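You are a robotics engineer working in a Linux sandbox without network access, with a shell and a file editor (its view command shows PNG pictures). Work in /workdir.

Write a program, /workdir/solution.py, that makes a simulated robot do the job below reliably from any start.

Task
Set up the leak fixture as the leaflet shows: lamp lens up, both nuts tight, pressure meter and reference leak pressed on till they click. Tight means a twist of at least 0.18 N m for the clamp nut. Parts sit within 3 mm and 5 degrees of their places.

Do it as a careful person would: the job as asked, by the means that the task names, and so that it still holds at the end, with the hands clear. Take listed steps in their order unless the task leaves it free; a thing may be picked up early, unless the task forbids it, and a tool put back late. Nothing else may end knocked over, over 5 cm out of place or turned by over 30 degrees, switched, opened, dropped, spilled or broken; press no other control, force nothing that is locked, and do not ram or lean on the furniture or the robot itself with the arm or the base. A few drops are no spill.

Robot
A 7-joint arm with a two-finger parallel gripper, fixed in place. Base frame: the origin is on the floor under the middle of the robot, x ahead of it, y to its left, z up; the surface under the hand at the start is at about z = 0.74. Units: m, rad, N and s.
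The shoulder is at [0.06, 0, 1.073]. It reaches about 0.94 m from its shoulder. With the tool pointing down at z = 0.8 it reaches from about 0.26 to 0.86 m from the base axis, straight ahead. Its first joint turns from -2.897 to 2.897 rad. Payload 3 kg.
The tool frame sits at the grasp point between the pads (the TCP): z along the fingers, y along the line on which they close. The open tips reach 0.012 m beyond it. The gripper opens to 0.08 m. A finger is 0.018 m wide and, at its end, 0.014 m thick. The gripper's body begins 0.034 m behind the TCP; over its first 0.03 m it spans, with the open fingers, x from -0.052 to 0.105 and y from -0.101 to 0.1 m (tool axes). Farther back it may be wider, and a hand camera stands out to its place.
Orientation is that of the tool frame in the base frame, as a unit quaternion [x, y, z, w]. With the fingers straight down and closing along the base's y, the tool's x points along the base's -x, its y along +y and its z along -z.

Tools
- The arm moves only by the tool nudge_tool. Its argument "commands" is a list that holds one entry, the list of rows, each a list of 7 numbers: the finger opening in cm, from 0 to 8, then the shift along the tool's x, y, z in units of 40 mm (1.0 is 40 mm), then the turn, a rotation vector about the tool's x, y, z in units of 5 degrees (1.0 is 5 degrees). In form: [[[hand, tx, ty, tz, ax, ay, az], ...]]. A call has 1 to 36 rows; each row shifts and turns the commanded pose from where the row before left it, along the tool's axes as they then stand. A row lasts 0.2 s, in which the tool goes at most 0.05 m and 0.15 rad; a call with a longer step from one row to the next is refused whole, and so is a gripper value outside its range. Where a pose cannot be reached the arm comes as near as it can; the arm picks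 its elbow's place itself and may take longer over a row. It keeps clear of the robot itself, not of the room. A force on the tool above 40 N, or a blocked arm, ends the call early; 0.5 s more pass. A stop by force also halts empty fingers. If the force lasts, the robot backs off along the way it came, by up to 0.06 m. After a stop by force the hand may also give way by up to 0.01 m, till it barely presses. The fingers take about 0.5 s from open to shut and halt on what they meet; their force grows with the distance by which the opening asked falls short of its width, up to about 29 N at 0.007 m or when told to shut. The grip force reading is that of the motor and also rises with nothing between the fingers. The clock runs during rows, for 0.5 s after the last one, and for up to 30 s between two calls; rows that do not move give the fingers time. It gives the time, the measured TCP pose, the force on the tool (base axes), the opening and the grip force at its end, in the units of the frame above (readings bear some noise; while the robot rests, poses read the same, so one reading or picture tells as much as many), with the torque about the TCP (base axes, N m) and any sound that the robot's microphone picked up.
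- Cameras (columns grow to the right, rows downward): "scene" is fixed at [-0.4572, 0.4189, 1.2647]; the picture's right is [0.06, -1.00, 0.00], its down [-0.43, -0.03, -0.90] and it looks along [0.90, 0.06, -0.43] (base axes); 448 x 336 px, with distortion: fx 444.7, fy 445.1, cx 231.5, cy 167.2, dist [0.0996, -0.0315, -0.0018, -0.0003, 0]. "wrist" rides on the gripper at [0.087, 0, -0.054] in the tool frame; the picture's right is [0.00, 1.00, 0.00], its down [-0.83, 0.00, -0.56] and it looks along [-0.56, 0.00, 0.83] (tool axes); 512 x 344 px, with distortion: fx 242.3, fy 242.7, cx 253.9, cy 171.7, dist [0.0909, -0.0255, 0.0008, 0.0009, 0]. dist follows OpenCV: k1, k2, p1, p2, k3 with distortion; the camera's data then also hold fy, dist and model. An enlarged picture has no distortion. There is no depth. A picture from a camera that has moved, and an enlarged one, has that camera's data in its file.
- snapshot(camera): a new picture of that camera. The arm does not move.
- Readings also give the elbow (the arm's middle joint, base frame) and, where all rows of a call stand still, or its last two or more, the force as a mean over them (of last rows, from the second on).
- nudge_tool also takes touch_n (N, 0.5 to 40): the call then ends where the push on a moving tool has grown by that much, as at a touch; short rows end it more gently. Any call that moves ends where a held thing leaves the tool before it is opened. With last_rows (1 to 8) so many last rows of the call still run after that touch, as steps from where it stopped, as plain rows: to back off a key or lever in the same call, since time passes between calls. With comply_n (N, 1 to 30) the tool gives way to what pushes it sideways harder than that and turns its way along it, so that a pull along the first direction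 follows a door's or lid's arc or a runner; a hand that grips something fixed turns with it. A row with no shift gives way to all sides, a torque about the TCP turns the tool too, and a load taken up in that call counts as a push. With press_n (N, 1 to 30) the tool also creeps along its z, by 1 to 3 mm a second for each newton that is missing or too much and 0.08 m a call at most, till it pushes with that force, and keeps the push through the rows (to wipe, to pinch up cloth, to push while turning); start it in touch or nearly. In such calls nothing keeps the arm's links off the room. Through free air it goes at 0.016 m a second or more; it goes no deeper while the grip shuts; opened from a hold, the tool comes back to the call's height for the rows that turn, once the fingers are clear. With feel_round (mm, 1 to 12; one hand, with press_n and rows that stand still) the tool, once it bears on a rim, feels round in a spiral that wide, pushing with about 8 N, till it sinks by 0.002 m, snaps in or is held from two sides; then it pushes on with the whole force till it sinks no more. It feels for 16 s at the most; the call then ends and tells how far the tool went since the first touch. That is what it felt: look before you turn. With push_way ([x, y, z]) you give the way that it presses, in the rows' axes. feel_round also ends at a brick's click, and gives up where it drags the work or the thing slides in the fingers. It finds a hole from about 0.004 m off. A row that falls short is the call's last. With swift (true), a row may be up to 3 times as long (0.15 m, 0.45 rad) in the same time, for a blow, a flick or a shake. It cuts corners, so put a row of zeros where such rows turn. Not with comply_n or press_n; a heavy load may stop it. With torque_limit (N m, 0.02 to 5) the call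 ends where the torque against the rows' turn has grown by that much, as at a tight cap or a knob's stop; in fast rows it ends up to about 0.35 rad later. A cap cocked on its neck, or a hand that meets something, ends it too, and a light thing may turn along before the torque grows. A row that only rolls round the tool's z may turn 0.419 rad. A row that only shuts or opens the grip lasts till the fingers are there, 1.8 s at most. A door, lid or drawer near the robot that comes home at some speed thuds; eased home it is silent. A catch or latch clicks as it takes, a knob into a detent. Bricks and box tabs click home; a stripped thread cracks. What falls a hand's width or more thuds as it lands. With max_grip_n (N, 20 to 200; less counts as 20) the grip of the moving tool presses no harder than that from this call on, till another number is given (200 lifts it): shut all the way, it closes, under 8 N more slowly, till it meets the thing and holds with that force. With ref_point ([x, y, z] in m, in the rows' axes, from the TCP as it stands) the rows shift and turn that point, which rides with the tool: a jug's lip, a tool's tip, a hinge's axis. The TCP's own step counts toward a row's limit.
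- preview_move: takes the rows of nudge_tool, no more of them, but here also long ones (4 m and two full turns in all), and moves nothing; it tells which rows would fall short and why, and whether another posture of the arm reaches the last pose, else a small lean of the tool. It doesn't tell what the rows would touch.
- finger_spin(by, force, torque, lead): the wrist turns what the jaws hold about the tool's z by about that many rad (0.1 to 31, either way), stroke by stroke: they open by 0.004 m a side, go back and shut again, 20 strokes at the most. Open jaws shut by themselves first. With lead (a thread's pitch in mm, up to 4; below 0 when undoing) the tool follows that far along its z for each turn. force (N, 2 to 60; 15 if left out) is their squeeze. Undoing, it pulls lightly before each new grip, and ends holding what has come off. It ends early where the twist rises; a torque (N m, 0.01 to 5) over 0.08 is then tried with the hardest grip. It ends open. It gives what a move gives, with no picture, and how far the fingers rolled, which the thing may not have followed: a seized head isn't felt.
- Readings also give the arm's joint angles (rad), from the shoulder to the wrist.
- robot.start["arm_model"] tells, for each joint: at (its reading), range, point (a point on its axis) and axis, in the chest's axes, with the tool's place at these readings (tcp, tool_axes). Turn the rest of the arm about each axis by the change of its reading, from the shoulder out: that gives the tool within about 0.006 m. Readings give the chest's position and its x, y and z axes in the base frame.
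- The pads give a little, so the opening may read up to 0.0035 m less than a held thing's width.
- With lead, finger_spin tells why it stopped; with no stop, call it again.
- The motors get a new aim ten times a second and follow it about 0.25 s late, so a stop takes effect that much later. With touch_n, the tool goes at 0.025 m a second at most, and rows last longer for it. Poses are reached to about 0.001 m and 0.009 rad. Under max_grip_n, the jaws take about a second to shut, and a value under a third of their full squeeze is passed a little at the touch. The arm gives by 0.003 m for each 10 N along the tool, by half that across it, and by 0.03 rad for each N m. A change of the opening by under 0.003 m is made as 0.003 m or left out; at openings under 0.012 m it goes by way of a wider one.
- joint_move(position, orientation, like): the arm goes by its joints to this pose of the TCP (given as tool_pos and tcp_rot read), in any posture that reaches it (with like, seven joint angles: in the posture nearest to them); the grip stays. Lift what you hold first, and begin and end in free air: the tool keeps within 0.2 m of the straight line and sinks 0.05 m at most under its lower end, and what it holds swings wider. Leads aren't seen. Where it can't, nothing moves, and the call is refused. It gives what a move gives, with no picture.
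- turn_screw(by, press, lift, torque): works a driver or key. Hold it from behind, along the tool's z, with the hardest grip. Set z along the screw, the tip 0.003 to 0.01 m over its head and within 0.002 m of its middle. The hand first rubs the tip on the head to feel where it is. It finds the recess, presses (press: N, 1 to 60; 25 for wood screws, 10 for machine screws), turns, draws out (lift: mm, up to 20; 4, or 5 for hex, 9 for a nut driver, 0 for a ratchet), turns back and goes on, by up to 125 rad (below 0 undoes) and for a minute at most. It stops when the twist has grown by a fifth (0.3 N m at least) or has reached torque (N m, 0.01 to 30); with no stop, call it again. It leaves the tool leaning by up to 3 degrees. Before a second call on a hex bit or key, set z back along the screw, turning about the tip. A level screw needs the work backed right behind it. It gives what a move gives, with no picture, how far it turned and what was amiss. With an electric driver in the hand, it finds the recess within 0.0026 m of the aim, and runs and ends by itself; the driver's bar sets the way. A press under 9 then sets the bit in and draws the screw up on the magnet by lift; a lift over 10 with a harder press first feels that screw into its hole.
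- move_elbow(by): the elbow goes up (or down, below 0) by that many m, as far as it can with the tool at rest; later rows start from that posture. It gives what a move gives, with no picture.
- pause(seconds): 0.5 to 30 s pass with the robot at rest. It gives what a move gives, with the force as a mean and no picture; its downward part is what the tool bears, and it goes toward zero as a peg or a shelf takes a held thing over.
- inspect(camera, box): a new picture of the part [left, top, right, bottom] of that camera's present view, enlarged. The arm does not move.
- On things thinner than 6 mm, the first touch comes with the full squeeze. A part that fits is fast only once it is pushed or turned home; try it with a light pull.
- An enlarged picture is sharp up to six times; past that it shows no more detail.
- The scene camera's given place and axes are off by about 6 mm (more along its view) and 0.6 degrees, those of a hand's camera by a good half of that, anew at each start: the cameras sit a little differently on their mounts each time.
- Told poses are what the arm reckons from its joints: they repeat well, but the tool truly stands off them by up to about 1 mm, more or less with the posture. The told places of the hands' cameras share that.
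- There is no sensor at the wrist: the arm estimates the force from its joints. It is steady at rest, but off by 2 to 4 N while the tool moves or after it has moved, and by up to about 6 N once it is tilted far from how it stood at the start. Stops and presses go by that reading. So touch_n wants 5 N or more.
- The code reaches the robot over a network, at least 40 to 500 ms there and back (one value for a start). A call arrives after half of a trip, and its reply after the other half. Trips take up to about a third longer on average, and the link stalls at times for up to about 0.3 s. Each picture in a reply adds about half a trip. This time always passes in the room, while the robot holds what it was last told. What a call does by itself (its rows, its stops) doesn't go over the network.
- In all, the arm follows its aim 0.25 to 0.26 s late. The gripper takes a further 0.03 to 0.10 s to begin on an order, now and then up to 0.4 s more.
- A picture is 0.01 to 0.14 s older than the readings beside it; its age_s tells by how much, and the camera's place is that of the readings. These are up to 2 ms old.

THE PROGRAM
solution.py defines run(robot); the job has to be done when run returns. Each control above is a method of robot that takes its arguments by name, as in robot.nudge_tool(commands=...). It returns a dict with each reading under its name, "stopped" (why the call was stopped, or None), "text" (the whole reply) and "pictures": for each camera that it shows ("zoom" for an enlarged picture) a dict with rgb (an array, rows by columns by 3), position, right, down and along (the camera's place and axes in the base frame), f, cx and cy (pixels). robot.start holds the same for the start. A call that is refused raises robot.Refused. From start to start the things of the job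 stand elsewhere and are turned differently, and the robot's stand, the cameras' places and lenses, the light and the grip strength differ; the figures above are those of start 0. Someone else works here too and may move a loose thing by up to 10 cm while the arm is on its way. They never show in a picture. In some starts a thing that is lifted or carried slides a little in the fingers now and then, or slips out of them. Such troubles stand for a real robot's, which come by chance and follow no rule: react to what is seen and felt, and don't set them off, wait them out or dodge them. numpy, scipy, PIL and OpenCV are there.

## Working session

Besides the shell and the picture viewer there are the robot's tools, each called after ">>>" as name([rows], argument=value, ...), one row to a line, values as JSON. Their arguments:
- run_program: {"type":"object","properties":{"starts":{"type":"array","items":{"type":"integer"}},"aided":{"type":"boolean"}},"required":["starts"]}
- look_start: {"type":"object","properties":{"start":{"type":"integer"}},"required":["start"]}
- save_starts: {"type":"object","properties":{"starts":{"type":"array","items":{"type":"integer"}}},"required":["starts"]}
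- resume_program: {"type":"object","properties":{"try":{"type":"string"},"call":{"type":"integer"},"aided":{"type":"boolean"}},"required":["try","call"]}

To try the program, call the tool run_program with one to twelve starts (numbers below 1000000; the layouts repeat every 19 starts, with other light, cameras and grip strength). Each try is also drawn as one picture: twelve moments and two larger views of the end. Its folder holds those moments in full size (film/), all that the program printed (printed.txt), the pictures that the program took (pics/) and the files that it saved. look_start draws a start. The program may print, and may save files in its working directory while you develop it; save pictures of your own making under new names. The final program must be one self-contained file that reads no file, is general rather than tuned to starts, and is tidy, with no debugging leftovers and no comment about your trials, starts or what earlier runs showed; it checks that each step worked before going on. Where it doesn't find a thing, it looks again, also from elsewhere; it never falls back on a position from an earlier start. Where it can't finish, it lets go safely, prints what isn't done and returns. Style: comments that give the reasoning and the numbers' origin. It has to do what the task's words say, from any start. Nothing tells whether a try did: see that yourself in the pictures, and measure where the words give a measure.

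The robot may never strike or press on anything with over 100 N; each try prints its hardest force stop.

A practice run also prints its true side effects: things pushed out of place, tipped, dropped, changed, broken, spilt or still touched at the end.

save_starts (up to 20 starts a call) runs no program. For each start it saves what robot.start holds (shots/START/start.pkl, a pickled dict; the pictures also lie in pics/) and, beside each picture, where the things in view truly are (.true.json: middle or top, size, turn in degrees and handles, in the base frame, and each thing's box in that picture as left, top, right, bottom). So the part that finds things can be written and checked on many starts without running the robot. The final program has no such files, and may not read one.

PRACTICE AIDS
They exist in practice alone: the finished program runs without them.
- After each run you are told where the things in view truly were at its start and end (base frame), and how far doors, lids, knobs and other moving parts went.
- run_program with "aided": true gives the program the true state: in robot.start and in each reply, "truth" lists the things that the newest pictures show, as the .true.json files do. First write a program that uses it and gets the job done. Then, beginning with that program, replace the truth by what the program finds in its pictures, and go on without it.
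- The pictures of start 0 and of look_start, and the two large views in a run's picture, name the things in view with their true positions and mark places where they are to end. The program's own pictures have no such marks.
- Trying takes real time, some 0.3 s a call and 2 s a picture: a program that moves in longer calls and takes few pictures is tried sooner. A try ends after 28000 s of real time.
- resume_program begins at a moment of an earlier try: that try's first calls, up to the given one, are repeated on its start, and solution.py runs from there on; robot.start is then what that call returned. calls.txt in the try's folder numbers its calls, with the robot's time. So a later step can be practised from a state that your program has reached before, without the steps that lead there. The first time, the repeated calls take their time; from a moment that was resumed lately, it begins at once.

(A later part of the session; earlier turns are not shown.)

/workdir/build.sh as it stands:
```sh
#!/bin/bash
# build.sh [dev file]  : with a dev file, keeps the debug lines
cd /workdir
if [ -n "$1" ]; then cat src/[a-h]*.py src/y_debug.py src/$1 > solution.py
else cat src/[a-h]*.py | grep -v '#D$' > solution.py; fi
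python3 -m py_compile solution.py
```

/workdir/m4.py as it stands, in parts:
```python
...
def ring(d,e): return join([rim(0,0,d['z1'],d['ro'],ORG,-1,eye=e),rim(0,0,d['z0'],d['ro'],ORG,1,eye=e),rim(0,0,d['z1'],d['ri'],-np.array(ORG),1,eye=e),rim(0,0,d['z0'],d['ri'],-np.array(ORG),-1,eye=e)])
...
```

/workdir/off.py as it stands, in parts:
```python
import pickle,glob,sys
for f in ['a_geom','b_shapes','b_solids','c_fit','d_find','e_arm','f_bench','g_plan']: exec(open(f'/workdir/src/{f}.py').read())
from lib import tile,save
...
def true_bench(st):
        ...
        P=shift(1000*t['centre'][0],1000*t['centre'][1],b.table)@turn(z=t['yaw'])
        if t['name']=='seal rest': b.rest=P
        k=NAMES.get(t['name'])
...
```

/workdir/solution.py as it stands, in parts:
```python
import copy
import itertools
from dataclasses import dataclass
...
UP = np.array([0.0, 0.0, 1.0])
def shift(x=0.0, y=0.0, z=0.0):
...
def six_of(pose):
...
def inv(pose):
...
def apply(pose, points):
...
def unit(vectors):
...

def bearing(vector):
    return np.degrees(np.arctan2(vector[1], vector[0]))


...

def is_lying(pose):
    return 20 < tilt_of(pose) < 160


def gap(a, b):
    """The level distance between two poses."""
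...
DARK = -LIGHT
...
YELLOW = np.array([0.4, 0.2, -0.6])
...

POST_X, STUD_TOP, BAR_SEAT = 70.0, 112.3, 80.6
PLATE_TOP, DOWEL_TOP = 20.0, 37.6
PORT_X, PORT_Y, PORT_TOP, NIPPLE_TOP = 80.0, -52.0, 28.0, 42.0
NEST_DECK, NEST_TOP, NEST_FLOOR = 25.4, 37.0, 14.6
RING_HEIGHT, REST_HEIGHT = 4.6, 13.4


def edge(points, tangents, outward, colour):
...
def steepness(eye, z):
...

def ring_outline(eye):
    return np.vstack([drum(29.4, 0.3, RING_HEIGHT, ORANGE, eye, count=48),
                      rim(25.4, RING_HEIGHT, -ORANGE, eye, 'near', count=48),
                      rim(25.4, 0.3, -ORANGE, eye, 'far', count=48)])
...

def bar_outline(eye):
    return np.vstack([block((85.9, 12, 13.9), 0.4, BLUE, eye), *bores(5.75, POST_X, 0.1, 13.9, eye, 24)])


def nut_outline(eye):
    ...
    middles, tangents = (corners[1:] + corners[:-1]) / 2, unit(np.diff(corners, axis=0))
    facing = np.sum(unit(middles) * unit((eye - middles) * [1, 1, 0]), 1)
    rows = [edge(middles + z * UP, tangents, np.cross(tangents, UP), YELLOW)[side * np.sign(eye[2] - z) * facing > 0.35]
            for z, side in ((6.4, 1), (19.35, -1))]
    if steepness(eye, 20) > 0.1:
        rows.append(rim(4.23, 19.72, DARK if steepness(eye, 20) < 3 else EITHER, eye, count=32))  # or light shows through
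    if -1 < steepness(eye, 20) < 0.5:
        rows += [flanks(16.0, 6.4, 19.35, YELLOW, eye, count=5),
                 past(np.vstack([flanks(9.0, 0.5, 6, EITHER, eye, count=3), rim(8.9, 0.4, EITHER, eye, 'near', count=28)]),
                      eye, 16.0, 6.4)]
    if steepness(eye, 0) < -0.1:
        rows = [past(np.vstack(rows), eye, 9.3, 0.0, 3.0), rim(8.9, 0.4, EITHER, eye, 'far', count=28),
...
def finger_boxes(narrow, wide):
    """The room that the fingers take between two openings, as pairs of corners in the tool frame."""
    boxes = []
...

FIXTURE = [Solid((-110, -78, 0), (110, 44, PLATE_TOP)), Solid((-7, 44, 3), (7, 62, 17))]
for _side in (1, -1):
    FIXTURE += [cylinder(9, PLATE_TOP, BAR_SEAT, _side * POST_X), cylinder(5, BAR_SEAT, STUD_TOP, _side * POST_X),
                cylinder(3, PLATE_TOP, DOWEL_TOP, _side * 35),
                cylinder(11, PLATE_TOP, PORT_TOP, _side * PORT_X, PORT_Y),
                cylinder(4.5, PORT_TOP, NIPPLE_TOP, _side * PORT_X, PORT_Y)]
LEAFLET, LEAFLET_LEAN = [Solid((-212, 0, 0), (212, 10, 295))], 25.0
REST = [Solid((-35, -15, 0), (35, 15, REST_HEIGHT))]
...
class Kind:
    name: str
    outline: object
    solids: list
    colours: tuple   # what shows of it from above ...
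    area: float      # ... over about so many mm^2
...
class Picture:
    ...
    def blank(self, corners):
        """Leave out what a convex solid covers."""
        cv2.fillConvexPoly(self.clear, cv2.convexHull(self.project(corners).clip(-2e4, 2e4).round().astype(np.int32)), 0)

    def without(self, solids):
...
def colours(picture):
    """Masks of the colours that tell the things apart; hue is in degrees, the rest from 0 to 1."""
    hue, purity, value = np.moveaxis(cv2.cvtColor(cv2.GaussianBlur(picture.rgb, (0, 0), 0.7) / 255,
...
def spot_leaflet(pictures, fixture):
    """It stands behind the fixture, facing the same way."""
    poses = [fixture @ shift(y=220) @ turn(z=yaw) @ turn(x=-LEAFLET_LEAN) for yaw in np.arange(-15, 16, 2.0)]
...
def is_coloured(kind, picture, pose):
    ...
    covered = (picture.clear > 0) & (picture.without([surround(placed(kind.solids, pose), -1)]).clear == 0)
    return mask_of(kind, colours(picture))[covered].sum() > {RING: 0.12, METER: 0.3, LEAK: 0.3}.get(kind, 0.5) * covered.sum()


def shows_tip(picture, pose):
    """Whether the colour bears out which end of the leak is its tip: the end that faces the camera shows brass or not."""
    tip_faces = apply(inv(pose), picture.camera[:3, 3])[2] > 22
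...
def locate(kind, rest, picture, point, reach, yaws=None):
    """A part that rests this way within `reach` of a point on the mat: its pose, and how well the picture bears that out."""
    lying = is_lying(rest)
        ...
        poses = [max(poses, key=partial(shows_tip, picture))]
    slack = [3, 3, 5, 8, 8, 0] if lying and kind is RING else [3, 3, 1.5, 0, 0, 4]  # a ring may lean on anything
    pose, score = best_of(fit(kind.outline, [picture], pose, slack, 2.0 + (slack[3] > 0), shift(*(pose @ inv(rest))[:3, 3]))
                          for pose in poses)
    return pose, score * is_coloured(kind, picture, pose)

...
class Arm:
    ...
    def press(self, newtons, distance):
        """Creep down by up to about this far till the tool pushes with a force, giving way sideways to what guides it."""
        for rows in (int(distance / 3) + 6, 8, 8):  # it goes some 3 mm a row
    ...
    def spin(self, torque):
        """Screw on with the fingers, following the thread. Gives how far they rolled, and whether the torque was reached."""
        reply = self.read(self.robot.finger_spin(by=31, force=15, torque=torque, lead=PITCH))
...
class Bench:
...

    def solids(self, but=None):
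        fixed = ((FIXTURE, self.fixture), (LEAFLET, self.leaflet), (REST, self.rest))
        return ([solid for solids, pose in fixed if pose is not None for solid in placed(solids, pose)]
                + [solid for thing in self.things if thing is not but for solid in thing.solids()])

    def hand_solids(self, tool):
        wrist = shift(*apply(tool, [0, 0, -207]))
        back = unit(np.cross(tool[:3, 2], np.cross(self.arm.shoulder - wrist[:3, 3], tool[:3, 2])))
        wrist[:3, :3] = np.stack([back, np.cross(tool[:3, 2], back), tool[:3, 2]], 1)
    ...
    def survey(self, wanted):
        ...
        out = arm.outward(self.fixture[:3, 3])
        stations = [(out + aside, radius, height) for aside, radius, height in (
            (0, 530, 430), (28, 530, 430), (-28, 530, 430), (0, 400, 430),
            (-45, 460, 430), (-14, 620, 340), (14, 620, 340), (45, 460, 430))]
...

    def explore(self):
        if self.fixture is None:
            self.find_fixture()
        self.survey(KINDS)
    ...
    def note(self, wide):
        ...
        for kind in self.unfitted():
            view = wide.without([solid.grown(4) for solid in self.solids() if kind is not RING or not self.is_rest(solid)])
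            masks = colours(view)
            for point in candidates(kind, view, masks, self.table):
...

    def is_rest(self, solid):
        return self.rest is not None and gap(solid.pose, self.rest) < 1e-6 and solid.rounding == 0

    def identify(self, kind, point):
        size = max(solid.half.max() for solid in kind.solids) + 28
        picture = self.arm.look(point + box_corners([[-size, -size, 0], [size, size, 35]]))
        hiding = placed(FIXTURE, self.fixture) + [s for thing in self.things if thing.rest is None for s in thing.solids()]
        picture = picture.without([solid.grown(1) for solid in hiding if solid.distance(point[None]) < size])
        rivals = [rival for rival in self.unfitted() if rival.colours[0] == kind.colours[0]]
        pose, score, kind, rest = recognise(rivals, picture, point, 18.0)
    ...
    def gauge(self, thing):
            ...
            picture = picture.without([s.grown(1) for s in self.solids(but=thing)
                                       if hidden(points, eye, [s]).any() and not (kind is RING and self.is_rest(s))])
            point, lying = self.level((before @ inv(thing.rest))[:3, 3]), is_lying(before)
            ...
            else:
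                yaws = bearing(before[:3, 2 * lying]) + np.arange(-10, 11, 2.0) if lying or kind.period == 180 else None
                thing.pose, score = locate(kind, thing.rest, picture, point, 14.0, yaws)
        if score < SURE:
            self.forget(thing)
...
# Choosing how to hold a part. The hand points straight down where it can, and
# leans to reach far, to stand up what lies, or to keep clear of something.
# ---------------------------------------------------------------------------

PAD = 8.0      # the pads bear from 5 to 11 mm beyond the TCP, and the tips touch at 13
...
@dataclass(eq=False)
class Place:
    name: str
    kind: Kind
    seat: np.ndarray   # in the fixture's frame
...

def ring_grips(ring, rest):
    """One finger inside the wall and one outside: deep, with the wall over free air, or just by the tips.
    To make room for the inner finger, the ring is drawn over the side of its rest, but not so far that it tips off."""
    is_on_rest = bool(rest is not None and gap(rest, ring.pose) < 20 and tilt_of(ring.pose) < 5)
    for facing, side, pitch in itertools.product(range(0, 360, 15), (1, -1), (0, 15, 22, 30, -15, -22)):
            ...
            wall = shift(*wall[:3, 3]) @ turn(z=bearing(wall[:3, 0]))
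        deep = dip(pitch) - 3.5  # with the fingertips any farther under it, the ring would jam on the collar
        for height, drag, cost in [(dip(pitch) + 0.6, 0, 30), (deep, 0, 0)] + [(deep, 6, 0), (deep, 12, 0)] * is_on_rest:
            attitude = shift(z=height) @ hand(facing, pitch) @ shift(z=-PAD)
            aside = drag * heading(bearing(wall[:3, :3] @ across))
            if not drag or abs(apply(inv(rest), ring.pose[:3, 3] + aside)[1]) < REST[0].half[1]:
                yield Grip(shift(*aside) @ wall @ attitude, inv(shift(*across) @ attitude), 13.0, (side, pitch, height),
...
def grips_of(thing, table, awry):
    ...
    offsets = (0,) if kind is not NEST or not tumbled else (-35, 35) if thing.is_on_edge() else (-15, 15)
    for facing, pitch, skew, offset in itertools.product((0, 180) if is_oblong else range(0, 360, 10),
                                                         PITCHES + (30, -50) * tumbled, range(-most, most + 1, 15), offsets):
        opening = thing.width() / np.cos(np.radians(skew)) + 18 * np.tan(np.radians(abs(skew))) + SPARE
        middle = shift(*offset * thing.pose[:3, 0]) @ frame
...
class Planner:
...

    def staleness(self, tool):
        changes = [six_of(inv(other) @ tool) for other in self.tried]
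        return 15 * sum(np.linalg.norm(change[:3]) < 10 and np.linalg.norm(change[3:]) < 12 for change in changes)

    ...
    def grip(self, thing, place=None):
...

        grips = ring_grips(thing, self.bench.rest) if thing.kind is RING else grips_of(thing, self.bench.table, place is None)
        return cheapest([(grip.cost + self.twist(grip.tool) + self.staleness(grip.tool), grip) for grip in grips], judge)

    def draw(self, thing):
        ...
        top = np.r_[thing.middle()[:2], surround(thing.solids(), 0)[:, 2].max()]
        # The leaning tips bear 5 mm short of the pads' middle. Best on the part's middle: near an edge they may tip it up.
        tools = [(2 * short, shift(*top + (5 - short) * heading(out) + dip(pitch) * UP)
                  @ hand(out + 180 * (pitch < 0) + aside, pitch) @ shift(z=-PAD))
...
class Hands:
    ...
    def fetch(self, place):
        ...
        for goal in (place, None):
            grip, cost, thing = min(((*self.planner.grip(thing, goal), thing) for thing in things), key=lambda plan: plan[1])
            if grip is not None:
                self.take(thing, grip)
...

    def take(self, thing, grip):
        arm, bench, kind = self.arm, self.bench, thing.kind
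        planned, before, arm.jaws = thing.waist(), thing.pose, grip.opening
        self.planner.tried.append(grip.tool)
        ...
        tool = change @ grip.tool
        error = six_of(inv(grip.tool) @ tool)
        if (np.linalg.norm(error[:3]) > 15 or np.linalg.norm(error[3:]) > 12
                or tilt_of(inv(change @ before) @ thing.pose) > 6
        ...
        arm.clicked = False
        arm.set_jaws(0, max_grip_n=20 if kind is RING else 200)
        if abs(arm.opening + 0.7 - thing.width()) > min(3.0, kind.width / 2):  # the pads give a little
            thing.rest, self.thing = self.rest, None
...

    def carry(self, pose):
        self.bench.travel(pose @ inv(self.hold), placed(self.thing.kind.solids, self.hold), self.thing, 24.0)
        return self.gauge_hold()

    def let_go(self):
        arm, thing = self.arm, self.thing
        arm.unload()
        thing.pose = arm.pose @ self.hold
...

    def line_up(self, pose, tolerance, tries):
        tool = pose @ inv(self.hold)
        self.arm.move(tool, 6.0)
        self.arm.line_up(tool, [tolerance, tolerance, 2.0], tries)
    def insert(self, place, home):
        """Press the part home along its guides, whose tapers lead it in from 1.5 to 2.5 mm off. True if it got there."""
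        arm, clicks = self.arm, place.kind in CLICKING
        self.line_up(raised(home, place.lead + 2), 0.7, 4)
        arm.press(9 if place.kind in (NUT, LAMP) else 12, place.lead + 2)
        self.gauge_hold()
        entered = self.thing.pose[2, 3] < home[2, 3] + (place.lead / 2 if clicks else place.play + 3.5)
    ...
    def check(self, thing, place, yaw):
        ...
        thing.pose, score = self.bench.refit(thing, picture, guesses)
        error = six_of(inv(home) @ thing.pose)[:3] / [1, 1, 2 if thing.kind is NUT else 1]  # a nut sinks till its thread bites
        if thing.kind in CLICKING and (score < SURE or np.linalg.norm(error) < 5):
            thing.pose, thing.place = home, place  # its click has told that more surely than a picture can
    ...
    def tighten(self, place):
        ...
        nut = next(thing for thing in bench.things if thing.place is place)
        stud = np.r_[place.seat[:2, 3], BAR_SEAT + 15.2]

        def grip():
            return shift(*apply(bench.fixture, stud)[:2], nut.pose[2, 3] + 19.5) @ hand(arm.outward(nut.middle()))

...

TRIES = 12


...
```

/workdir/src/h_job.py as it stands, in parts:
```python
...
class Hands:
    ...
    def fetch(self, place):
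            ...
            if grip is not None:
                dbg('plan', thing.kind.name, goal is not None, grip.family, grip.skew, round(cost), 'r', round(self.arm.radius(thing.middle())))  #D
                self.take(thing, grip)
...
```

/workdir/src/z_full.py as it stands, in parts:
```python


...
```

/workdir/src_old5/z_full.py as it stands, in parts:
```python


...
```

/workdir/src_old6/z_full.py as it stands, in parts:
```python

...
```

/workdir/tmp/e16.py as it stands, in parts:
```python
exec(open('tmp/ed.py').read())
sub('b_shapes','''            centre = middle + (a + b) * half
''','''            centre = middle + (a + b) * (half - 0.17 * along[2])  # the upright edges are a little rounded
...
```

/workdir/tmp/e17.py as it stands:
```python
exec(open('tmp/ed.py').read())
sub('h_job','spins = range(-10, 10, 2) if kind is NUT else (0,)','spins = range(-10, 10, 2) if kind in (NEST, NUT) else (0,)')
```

```bash
cd /workdir; cat > tmp/e18.py <<'EOF'
exec(open('tmp/ed.py').read())
sub('a_geom','import copy\n','''"""Set up the leak fixture as its leaflet shows.

The leaflet's order is: nest on the dowels, seal ring round its collar, lamp in the nest with the lens up, bell, bar
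over the studs, both nuts tight, pressure meter on the blue port and reference leak on the red one.

Every part has to go onto guides with about 2 mm of lead-in, which is less than the cameras' told places are off by.
So the hand camera is first calibrated on the fingers, and each thing is measured by fitting its outline to an
enlarged picture from close by: before it is taken, in the fingers, over its place, and after it is let go. A step
that this doesn't bear out is started over: a part that has been moved or has fallen is looked for again, and
righted if it has tumbled.
"""
import copy
''')
sub('b_shapes','''    facing = np.sum(unit(middles) * unit((eye - middles) * [1, 1, 0]), 1)
    rows = [edge(middles + z * UP, tangents, np.cross(tangents, UP), YELLOW)[side * np.sign(eye[2] - z) * facing > 0.35]
            for z, side in ((6.4, 1), (19.35, -1))]
    if steepness(eye, 20) > 0.1:
        rows.append(rim(4.23, 19.72, DARK if steepness(eye, 20) < 3 else EITHER, eye, count=32))  # or light shows through
    if -1 < steepness(eye, 20) < 0.5:
        rows += [flanks(16.0, 6.4, 19.35, YELLOW, eye, count=5),
                 past(np.vstack([flanks(9.0, 0.5, 6, EITHER, eye, count=3), rim(8.9, 0.4, EITHER, eye, 'near', count=28)]),
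                      eye, 16.0, 6.4)]
''','''    facing, steep = np.sum(unit(middles) * unit((eye - middles) * [1, 1, 0]), 1), steepness(eye, 20)
    rows = [edge(middles + z * UP, tangents, np.cross(tangents, UP), YELLOW)[side * np.sign(eye[2] - z) * facing > 0.35]
            for z, side in ((6.4, 1), (19.35, -1))]
    if steep > 0.1:  # from straight above, light shows through the bore
        rows.append(rim(4.23, 19.72, DARK if steep < 3 else EITHER, eye, count=32))
    if -1 < steep < 0.5:
        boss = np.vstack([flanks(9.0, 0.5, 6, EITHER, eye, count=3), rim(8.9, 0.4, EITHER, eye, 'near', count=28)])
        rows += [flanks(16.0, 6.4, 19.35, YELLOW, eye, count=5), past(boss, eye, 16.0, 6.4)]
''')
sub('c_fit','''        cv2.fillConvexPoly(self.clear, cv2.convexHull(self.project(corners).clip(-2e4, 2e4).round().astype(np.int32)), 0)
''','''        pixels = self.project(corners).clip(-2e4, 2e4).round().astype(np.int32)
        cv2.fillConvexPoly(self.clear, cv2.convexHull(pixels), 0)
''')
sub('d_find','''    return mask_of(kind, colours(picture))[covered].sum() > {RING: 0.12, METER: 0.3, LEAK: 0.3}.get(kind, 0.5) * covered.sum()
''','''    least = {RING: 0.12, METER: 0.3, LEAK: 0.3}.get(kind, 0.5)  # a ring is mostly hole; the others are part metal
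    return mask_of(kind, colours(picture))[covered].sum() > least * covered.sum()
''')
sub('d_find','''    """Whether the colour bears out which end of the leak is its tip: the end that faces the camera shows brass or not."""''',
'''    """Whether the leak's end that faces the camera shows brass if, and only if, this pose makes it the tip."""''')
sub('d_find','''    """A part that rests this way within `reach` of a point on the mat: its pose, and how well the picture bears that out."""''',
'''    """The pose and the score of a part that rests this way within `reach` of a point on the mat."""''')
sub('d_find','''    slack = [3, 3, 5, 8, 8, 0] if lying and kind is RING else [3, 3, 1.5, 0, 0, 4]  # a ring may lean on anything
    pose, score = best_of(fit(kind.outline, [picture], pose, slack, 2.0 + (slack[3] > 0), shift(*(pose @ inv(rest))[:3, 3]))
                          for pose in poses)
''','''    leans = lying and kind is RING  # on anything, and so at any angle
    slack, reach = ([3, 3, 5, 8, 8, 0], 3.0) if leans else ([3, 3, 1.5, 0, 0, 4], 2.0)
    pose, score = best_of(fit(kind.outline, [picture], pose, slack, reach, shift(*(pose @ inv(rest))[:3, 3]))
                          for pose in poses)
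''')
sub('e_arm','''        """Creep down by up to about this far till the tool pushes with a force, giving way sideways to what guides it."""''',
'''        """Creep down about this far till the tool pushes with a force, giving way sideways to what guides it."""''')
sub('e_arm','''        """Screw on with the fingers, following the thread. Gives how far they rolled, and whether the torque was reached."""''',
'''        """Screw on with the fingers. Gives how far they rolled in rad, and whether the torque was reached."""''')
sub('f_bench','''            view = wide.without([solid.grown(4) for solid in self.solids() if kind is not RING or not self.is_rest(solid)])
''','''            view = wide.without([solid.grown(4) for solid in self.solids() if not self.bears(solid, kind)])
''')
sub('f_bench','''    def is_rest(self, solid):
        return self.rest is not None and gap(solid.pose, self.rest) < 1e-6 and solid.rounding == 0
''','''    def bears(self, solid, kind):
        """Whether this is the seal rest, which lies under the ring and hides nothing of it."""
        return kind is RING and self.rest is not None and gap(solid.pose, self.rest) < 1e-6 and solid.rounding == 0
''')
sub('f_bench','''if hidden(points, eye, [s]).any() and not (kind is RING and self.is_rest(s))])''','''if hidden(points, eye, [s]).any() and not self.bears(s, kind)])''')
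sub('f_bench','''    def identify(self, kind, point):
''','''    def identify(self, kind, point):
        """Enlarge a patch of about a part's colour and size, and list what it turns out to be."""
''')
sub('f_bench','''        hiding = placed(FIXTURE, self.fixture) + [s for thing in self.things if thing.rest is None for s in thing.solids()]
''','''        hiding = placed(FIXTURE, self.fixture)
        hiding += [solid for thing in self.things if thing.rest is None for solid in thing.solids()]
''')
sub('f_bench','''                yaws = bearing(before[:3, 2 * lying]) + np.arange(-10, 11, 2.0) if lying or kind.period == 180 else None
                thing.pose, score = locate(kind, thing.rest, picture, point, 14.0, yaws)
''','''                yaws = bearing(before[:3, 2 if lying else 0]) + np.arange(-10, 11, 2.0)
                thing.pose, score = locate(kind, thing.rest, picture, point, 14.0,
                                           yaws if lying or kind.period == 180 else None)
''')
sub('g_plan','''    for facing, pitch, skew, offset in itertools.product((0, 180) if is_oblong else range(0, 360, 10),
                                                         PITCHES + (30, -50) * tumbled, range(-most, most + 1, 15), offsets):
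''','''    facings, pitches = (0, 180) if is_oblong else range(0, 360, 10), PITCHES + (30, -50) * tumbled
    for facing, pitch, skew, offset in itertools.product(facings, pitches, range(-most, most + 1, 15), offsets):
''')
sub('g_plan','''        deep = dip(pitch) - 3.5  # with the fingertips any farther under it, the ring would jam on the collar
        for height, drag, cost in [(dip(pitch) + 0.6, 0, 30), (deep, 0, 0)] + [(deep, 6, 0), (deep, 12, 0)] * is_on_rest:
''','''        shallow, deep = dip(pitch) + 0.6, dip(pitch) - 3.5  # held any deeper, the ring would jam on the collar
        for height, drag, cost in [(shallow, 0, 30), (deep, 0, 0)] + [(deep, 6, 0), (deep, 12, 0)] * is_on_rest:
''')
sub('g_plan','''        grips = ring_grips(thing, self.bench.rest) if thing.kind is RING else grips_of(thing, self.bench.table, place is None)
        return cheapest([(grip.cost + self.twist(grip.tool) + self.staleness(grip.tool), grip) for grip in grips], judge)
''','''        grips = (ring_grips(thing, self.bench.rest) if thing.kind is RING
                 else grips_of(thing, self.bench.table, awry=place is None))
        options = [(grip.cost + self.twist(grip.tool) + self.staleness(grip.tool), grip) for grip in grips]
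        return cheapest(options, judge)
''')
sub('g_plan','''        # The leaning tips bear 5 mm short of the pads' middle. Best on the part's middle: near an edge they may tip it up.
''','''        # The leaning tips bear 5 mm short of the pads' middle. Near the part's edge they may tip it up.
''')
sub('h_job','''            grip, cost, thing = min(((*self.planner.grip(thing, goal), thing) for thing in things), key=lambda plan: plan[1])
''','''            plans = [(*self.planner.grip(thing, goal), thing) for thing in things]
            grip, _, thing = min(plans, key=lambda plan: plan[1])
''')
sub('h_job',"grip.skew, round(cost), 'r'","grip.skew, round(_), 'r'")
sub('h_job','''        """Press the part home along its guides, whose tapers lead it in from 1.5 to 2.5 mm off. True if it got there."""''',
'''        """Press the part along its guides, whose tapers lead it in from 1.5 to 2.5 mm off. True if it got home."""''')
sub('h_job','''        error = six_of(inv(home) @ thing.pose)[:3] / [1, 1, 2 if thing.kind is NUT else 1]  # a nut sinks till its thread bites
''','''        error = (inv(home) @ thing.pose)[:3, 3]
        if thing.kind is NUT:  # it sinks till its thread bites
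            error[2] /= 2
''')
sub('h_run','TRIES = 12\n','TRIES = 15  # for a step; drawing a part near, each go at righting it and each slip take one\n')
EOF
python3 tmp/e18.py; ./build.sh; awk 'length>120{print NR": "length}' solution.py; grep -n "#D\|dbg(\|log(\|snap(" solution.py; grep -n -i "trial\|start [0-9]\|earlier\|runs\b" solution.py
```

```text
210:    """The foot of the leaflet and the lowest part of its sides; z runs up the sheet."""
304:    """z runs from the socket's mouth to the brass tip. Seen end on, the mouth merges with its port."""
556:        """An outline's pixels, the way it runs there and its outward normals; `view` is its pose in the camera."""
```

```bash
cd /workdir; cat > tmp/e19.py <<'EOF'
exec(open('tmp/ed.py').read())
import re
def rx(f,a,b):
    p=f'/workdir/src/{f}.py';s=open(p).read();t=re.sub(a,b,s);assert t!=s,(f,a);open(p,'w').write(t)
rx('f_bench',r'self\.rest\b','self.seal_rest')
rx('g_plan',r'self\.bench\.rest\b','self.bench.seal_rest')
for f in ('b_solids','f_bench','g_plan'): rx(f,r'\bREST\b','SEAL_REST')
rx('e_arm',r'\bPITCH\b','THREAD');rx('h_job',r'\bPITCH\b','THREAD')
sub('e_arm','THREAD = 1.25  # of the M8 studs\nALOFT = 1130.0  # the leaflet\'s top is at 1010, and a move by the joints may sink by 50\nGIVE = 0.3  #',
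 'THREAD = 1.25   # the pitch of the M8 studs\nALOFT = 1130.0  # the leaflet\'s top is at 1010, and a move by the joints may sink by 50\nGIVE = 0.3      #')
sub('g_plan','def ring_grips(ring, rest):','def ring_grips(ring, seal_rest):')
sub('g_plan','bool(rest is not None and gap(rest, ring.pose) < 20','bool(seal_rest is not None and gap(seal_rest, ring.pose) < 20')
sub('g_plan','abs(apply(inv(rest), ring.pose','abs(apply(inv(seal_rest), ring.pose')
sub('a_geom','''def is_lying(pose):
''','''def is_lying(pose):
    """Neither upright nor upside down. No part stays put at a lean under 20 degrees."""
''')
sub('a_geom','''def bearing(vector):
''','''def bearing(vector):
    """The level direction of a vector, from the x axis; `heading` is the reverse."""
''')
sub('b_shapes','''POST_X, STUD_TOP, BAR_SEAT = 70.0, 112.3, 80.6
PLATE_TOP, DOWEL_TOP = 20.0, 37.6
PORT_X, PORT_Y, PORT_TOP, NIPPLE_TOP = 80.0, -52.0, 28.0, 42.0
NEST_DECK, NEST_TOP, NEST_FLOOR = 25.4, 37.0, 14.6
RING_HEIGHT, REST_HEIGHT = 4.6, 13.4
''','''# In the fixture's frame, with heights over the mat:
POST_X, STUD_TOP, BAR_SEAT = 70.0, 112.3, 80.6
PLATE_TOP, DOWEL_TOP = 20.0, 37.6
PORT_X, PORT_Y, PORT_TOP, NIPPLE_TOP = 80.0, -52.0, 28.0, 42.0
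# Over the thing's own foot:
NEST_DECK, NEST_TOP, NEST_FLOOR = 25.4, 37.0, 14.6
RING_HEIGHT, REST_HEIGHT = 4.6, 13.4
''')
sub('b_shapes','''def ring_outline(eye):
''','''def ring_outline(eye):
    """The outside and the inside of its wall."""
''')
sub('b_shapes','''def bar_outline(eye):
''','''def bar_outline(eye):
    """It is the same either way up."""
''')
sub('b_solids','''FIXTURE = [Solid((-110, -78, 0), (110, 44, PLATE_TOP)), Solid((-7, 44, 3), (7, 62, 17))]
for _side in (1, -1):
    FIXTURE += [cylinder(9, PLATE_TOP, BAR_SEAT, _side * POST_X), cylinder(5, BAR_SEAT, STUD_TOP, _side * POST_X),
                cylinder(3, PLATE_TOP, DOWEL_TOP, _side * 35),
                cylinder(11, PLATE_TOP, PORT_TOP, _side * PORT_X, PORT_Y),
                cylinder(4.5, PORT_TOP, NIPPLE_TOP, _side * PORT_X, PORT_Y)]
''','''# The plate and the brass fitting behind it; on each side a post, its stud, a dowel, a port and its nipple.
FIXTURE = [Solid((-110, -78, 0), (110, 44, PLATE_TOP)), Solid((-7, 44, 3), (7, 62, 17))] + [
    cylinder(radius, low, high, side * x, y) for side in (1, -1) for radius, low, high, x, y in (
        (9, PLATE_TOP, BAR_SEAT, POST_X, 0), (5, BAR_SEAT, STUD_TOP, POST_X, 0), (3, PLATE_TOP, DOWEL_TOP, 35, 0),
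        (11, PLATE_TOP, PORT_TOP, PORT_X, PORT_Y), (4.5, PORT_TOP, NIPPLE_TOP, PORT_X, PORT_Y))]
''')
sub('b_solids','''    """The room that the fingers take between two openings, as pairs of corners in the tool frame."""''',
'''    """The room that the fingers take between two openings, as pairs of corners in the tool frame: the tips,
    18 by 14 mm by the robot's description, and the wider arms behind them."""''')
sub('b_solids','''    name: str
    outline: object
    solids: list
    colours''','''    """A kind of part. Its sizes are those of its outline, and its rests follow from them."""
    name: str
    outline: object
    solids: list
    colours''')
sub('d_find','''    """Masks of the colours that tell the things apart; hue is in degrees, the rest from 0 to 1."""''',
'''    """Masks of the colours that tell the things apart; hue is in degrees, the rest from 0 to 1. The bounds lie
    about midway between the things' colours, which leaves room for the light and the camera's colour cast."""''')
sub('d_find','''    """It stands behind the fixture, facing the same way."""''','''    """It stands behind the fixture and faces about the same way: search from 70 to 370 mm to the side and from 130
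    to 310 mm behind.""" ''') if 0 else None
sub('f_bench','''        stations = [(out + aside, radius, height) for aside, radius, height in (
''','''        # The first three views overlap and cover the mat within reach; the others look round things that hide it.
        stations = [(out + aside, radius, height) for aside, radius, height in (
''')
sub('f_bench','''    def explore(self):
''','''    def explore(self):
        """A part that isn't found now is looked for again when its turn comes."""
''')
sub('f_bench','''    def solids(self, but=None):
''','''    def solids(self, but=None):
        """Of all that is known."""
''')
sub('f_bench','''    def hand_solids(self, tool):
''','''    def hand_solids(self, tool):
        """The hand without its fingers, and the wrist, which stays turned toward the shoulder."""
''')
sub('g_plan','''# leans to reach far, to stand up what lies, or to keep clear of something.
''','''# leans to reach far, to stand up what lies, or to keep clear of something.
# Choices are weighed by a cost, in which a millimetre of lost room counts 1.
''')
sub('g_plan','''    def staleness(self, tool):
''','''    def staleness(self, tool):
        """It costs as much as all the room to repeat a pose, so that a second try is made another way."""
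''')
sub('g_plan','''class Place:
''','''class Place:
    """Where a part belongs."""
''')
sub('g_plan','''PLACES = (Place('nest\'''','''# In the leaflet's order. The bell, 30 mm high, carries the bar, and its guide is the lamp's top.
PLACES = (Place('nest\'''')
sub('h_job','''    def take(self, thing, grip):
''','''    def take(self, thing, grip):
        """Measure a part from just above its grip, shut the jaws on it, and lift it a little."""
''')
sub('h_job','''        error = six_of(inv(grip.tool) @ tool)
        if (''','''        error = six_of(inv(grip.tool) @ tool)  # from afar a part is known to some 5 mm; more means another plan
        if (''')
sub('h_job','''        arm.set_jaws(0, max_grip_n=20 if kind is RING else 200)
''','''        arm.set_jaws(0, max_grip_n=20 if kind is RING else 200)  # the least and the most that can be asked for
''')
sub('h_job','''    def carry(self, pose):
''','''    def carry(self, pose):
        """Bring the held part to a pose. False if it isn't clear there how it sits in the fingers."""
''')
sub('h_job','''    def let_go(self):
''','''    def let_go(self):
        """Open by 5 mm a side, which the plans have left room for, and rise clear."""
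''')
sub('h_job','''    def line_up(self, pose, tolerance, tries):
''','''    def line_up(self, pose, tolerance, tries):
        """Bring the held part to a pose, to within a level tolerance."""
''')
sub('h_job','''        arm.press(9 if place.kind in (NUT, LAMP) else 12, place.lead + 2)
''','''        arm.press(9 if place.kind in (NUT, LAMP) else 12, place.lead + 2)  # the force reads up to 4 to 6 N wrong
''')
sub('h_job','''        stud = np.r_[place.seat[:2, 3], BAR_SEAT + 15.2]

        def grip():
''','''        stud = np.r_[place.seat[:2, 3], BAR_SEAT + 15.2]  # the nut's foot when it bears on the bar

        def grip():  # the pads on the teeth, the tips 6.5 mm over the nut's foot
''')
EOF
python3 tmp/e19.py; sed -i 's/b\.rest=P/b.seal_rest=P/' off.py; ./build.sh; awk 'length>120{print NR": "length}' solution.py; grep -n "seal_rest" solution.py | cut -c1-140; grep -n "BAR_SEAT - 30" -B8 solution.py | cut -c1-130
```

```text
1298: 125
1111:        self.fixture = self.leaflet = self.seal_rest = None
1120:        fixed = ((FIXTURE, self.fixture), (LEAFLET, self.leaflet), (SEAL_REST, self.seal_rest))
1298:        return kind is RING and self.seal_rest is not None and gap(solid.pose, self.seal_rest) < 1e-6 and solid.rounding == 0
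1324:        if is_high and (self.seal_rest is None or not 6 < gap(self.seal_rest, ring) < 20):
1328:            self.seal_rest = poses[gaussian_filter1d(shares, 2.0, mode='wrap').argmax()]
1438:def ring_grips(ring, seal_rest):
1441:    is_on_rest = bool(seal_rest is not None and gap(seal_rest, ring.pose) < 20 and tilt_of(ring.pose) < 5)
1451:            if not drag or abs(apply(inv(seal_rest), ring.pose[:3, 3] + aside)[1]) < SEAL_REST[0].half[1]:
1560:        grips = (ring_grips(thing, self.bench.seal_rest) if thing.kind is RING
1395-
1396-
1397-NUT_PLACES = (Place('nut on the blue side', NUT, shift(x=-POST_X, z=STUD_TOP - 9), 9.0),  # where the thread begins
1398-              Place('nut on the red side', NUT, shift(x=POST_X, z=STUD_TOP - 9), 9.0))
1399-# In the leaflet's order. The bell, 30 mm high, carries the bar, and its guide is the lamp's top.
1400-PLACES = (Place('nest', NEST, shift(z=PLATE_TOP), DOWEL_TOP - PLATE_TOP),
1401-          Place('seal ring', RING, shift(z=PLATE_TOP + NEST_DECK), NEST_TOP - NEST_DECK, 12.0),
1402-          Place('lamp', LAMP, shift(z=PLATE_TOP + NEST_FLOOR), NEST_TOP - NEST_FLOOR, 10.0),
1403:          Place('bell', BELL, shift(z=BAR_SEAT - 30), 18.5),
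```

```bash
cd /workdir; cat > tmp/e20.py <<'EOF'
exec(open('tmp/ed.py').read())
sub('f_bench','''        return kind is RING and self.seal_rest is not None and gap(solid.pose, self.seal_rest) < 1e-6 and solid.rounding == 0
''','''        is_there = self.seal_rest is not None and gap(solid.pose, self.seal_rest) < 1e-6
        return kind is RING and is_there and not solid.rounding
''')
sub('g_plan',"carries the bar, and its guide is the lamp's top.","carries the bar, and first meets the lamp's top.")
EOF
python3 tmp/e20.py; ./build.sh z_full.py; mkdir -p src_old8; cp src/* src_old8/
```

```text
(no output)
```

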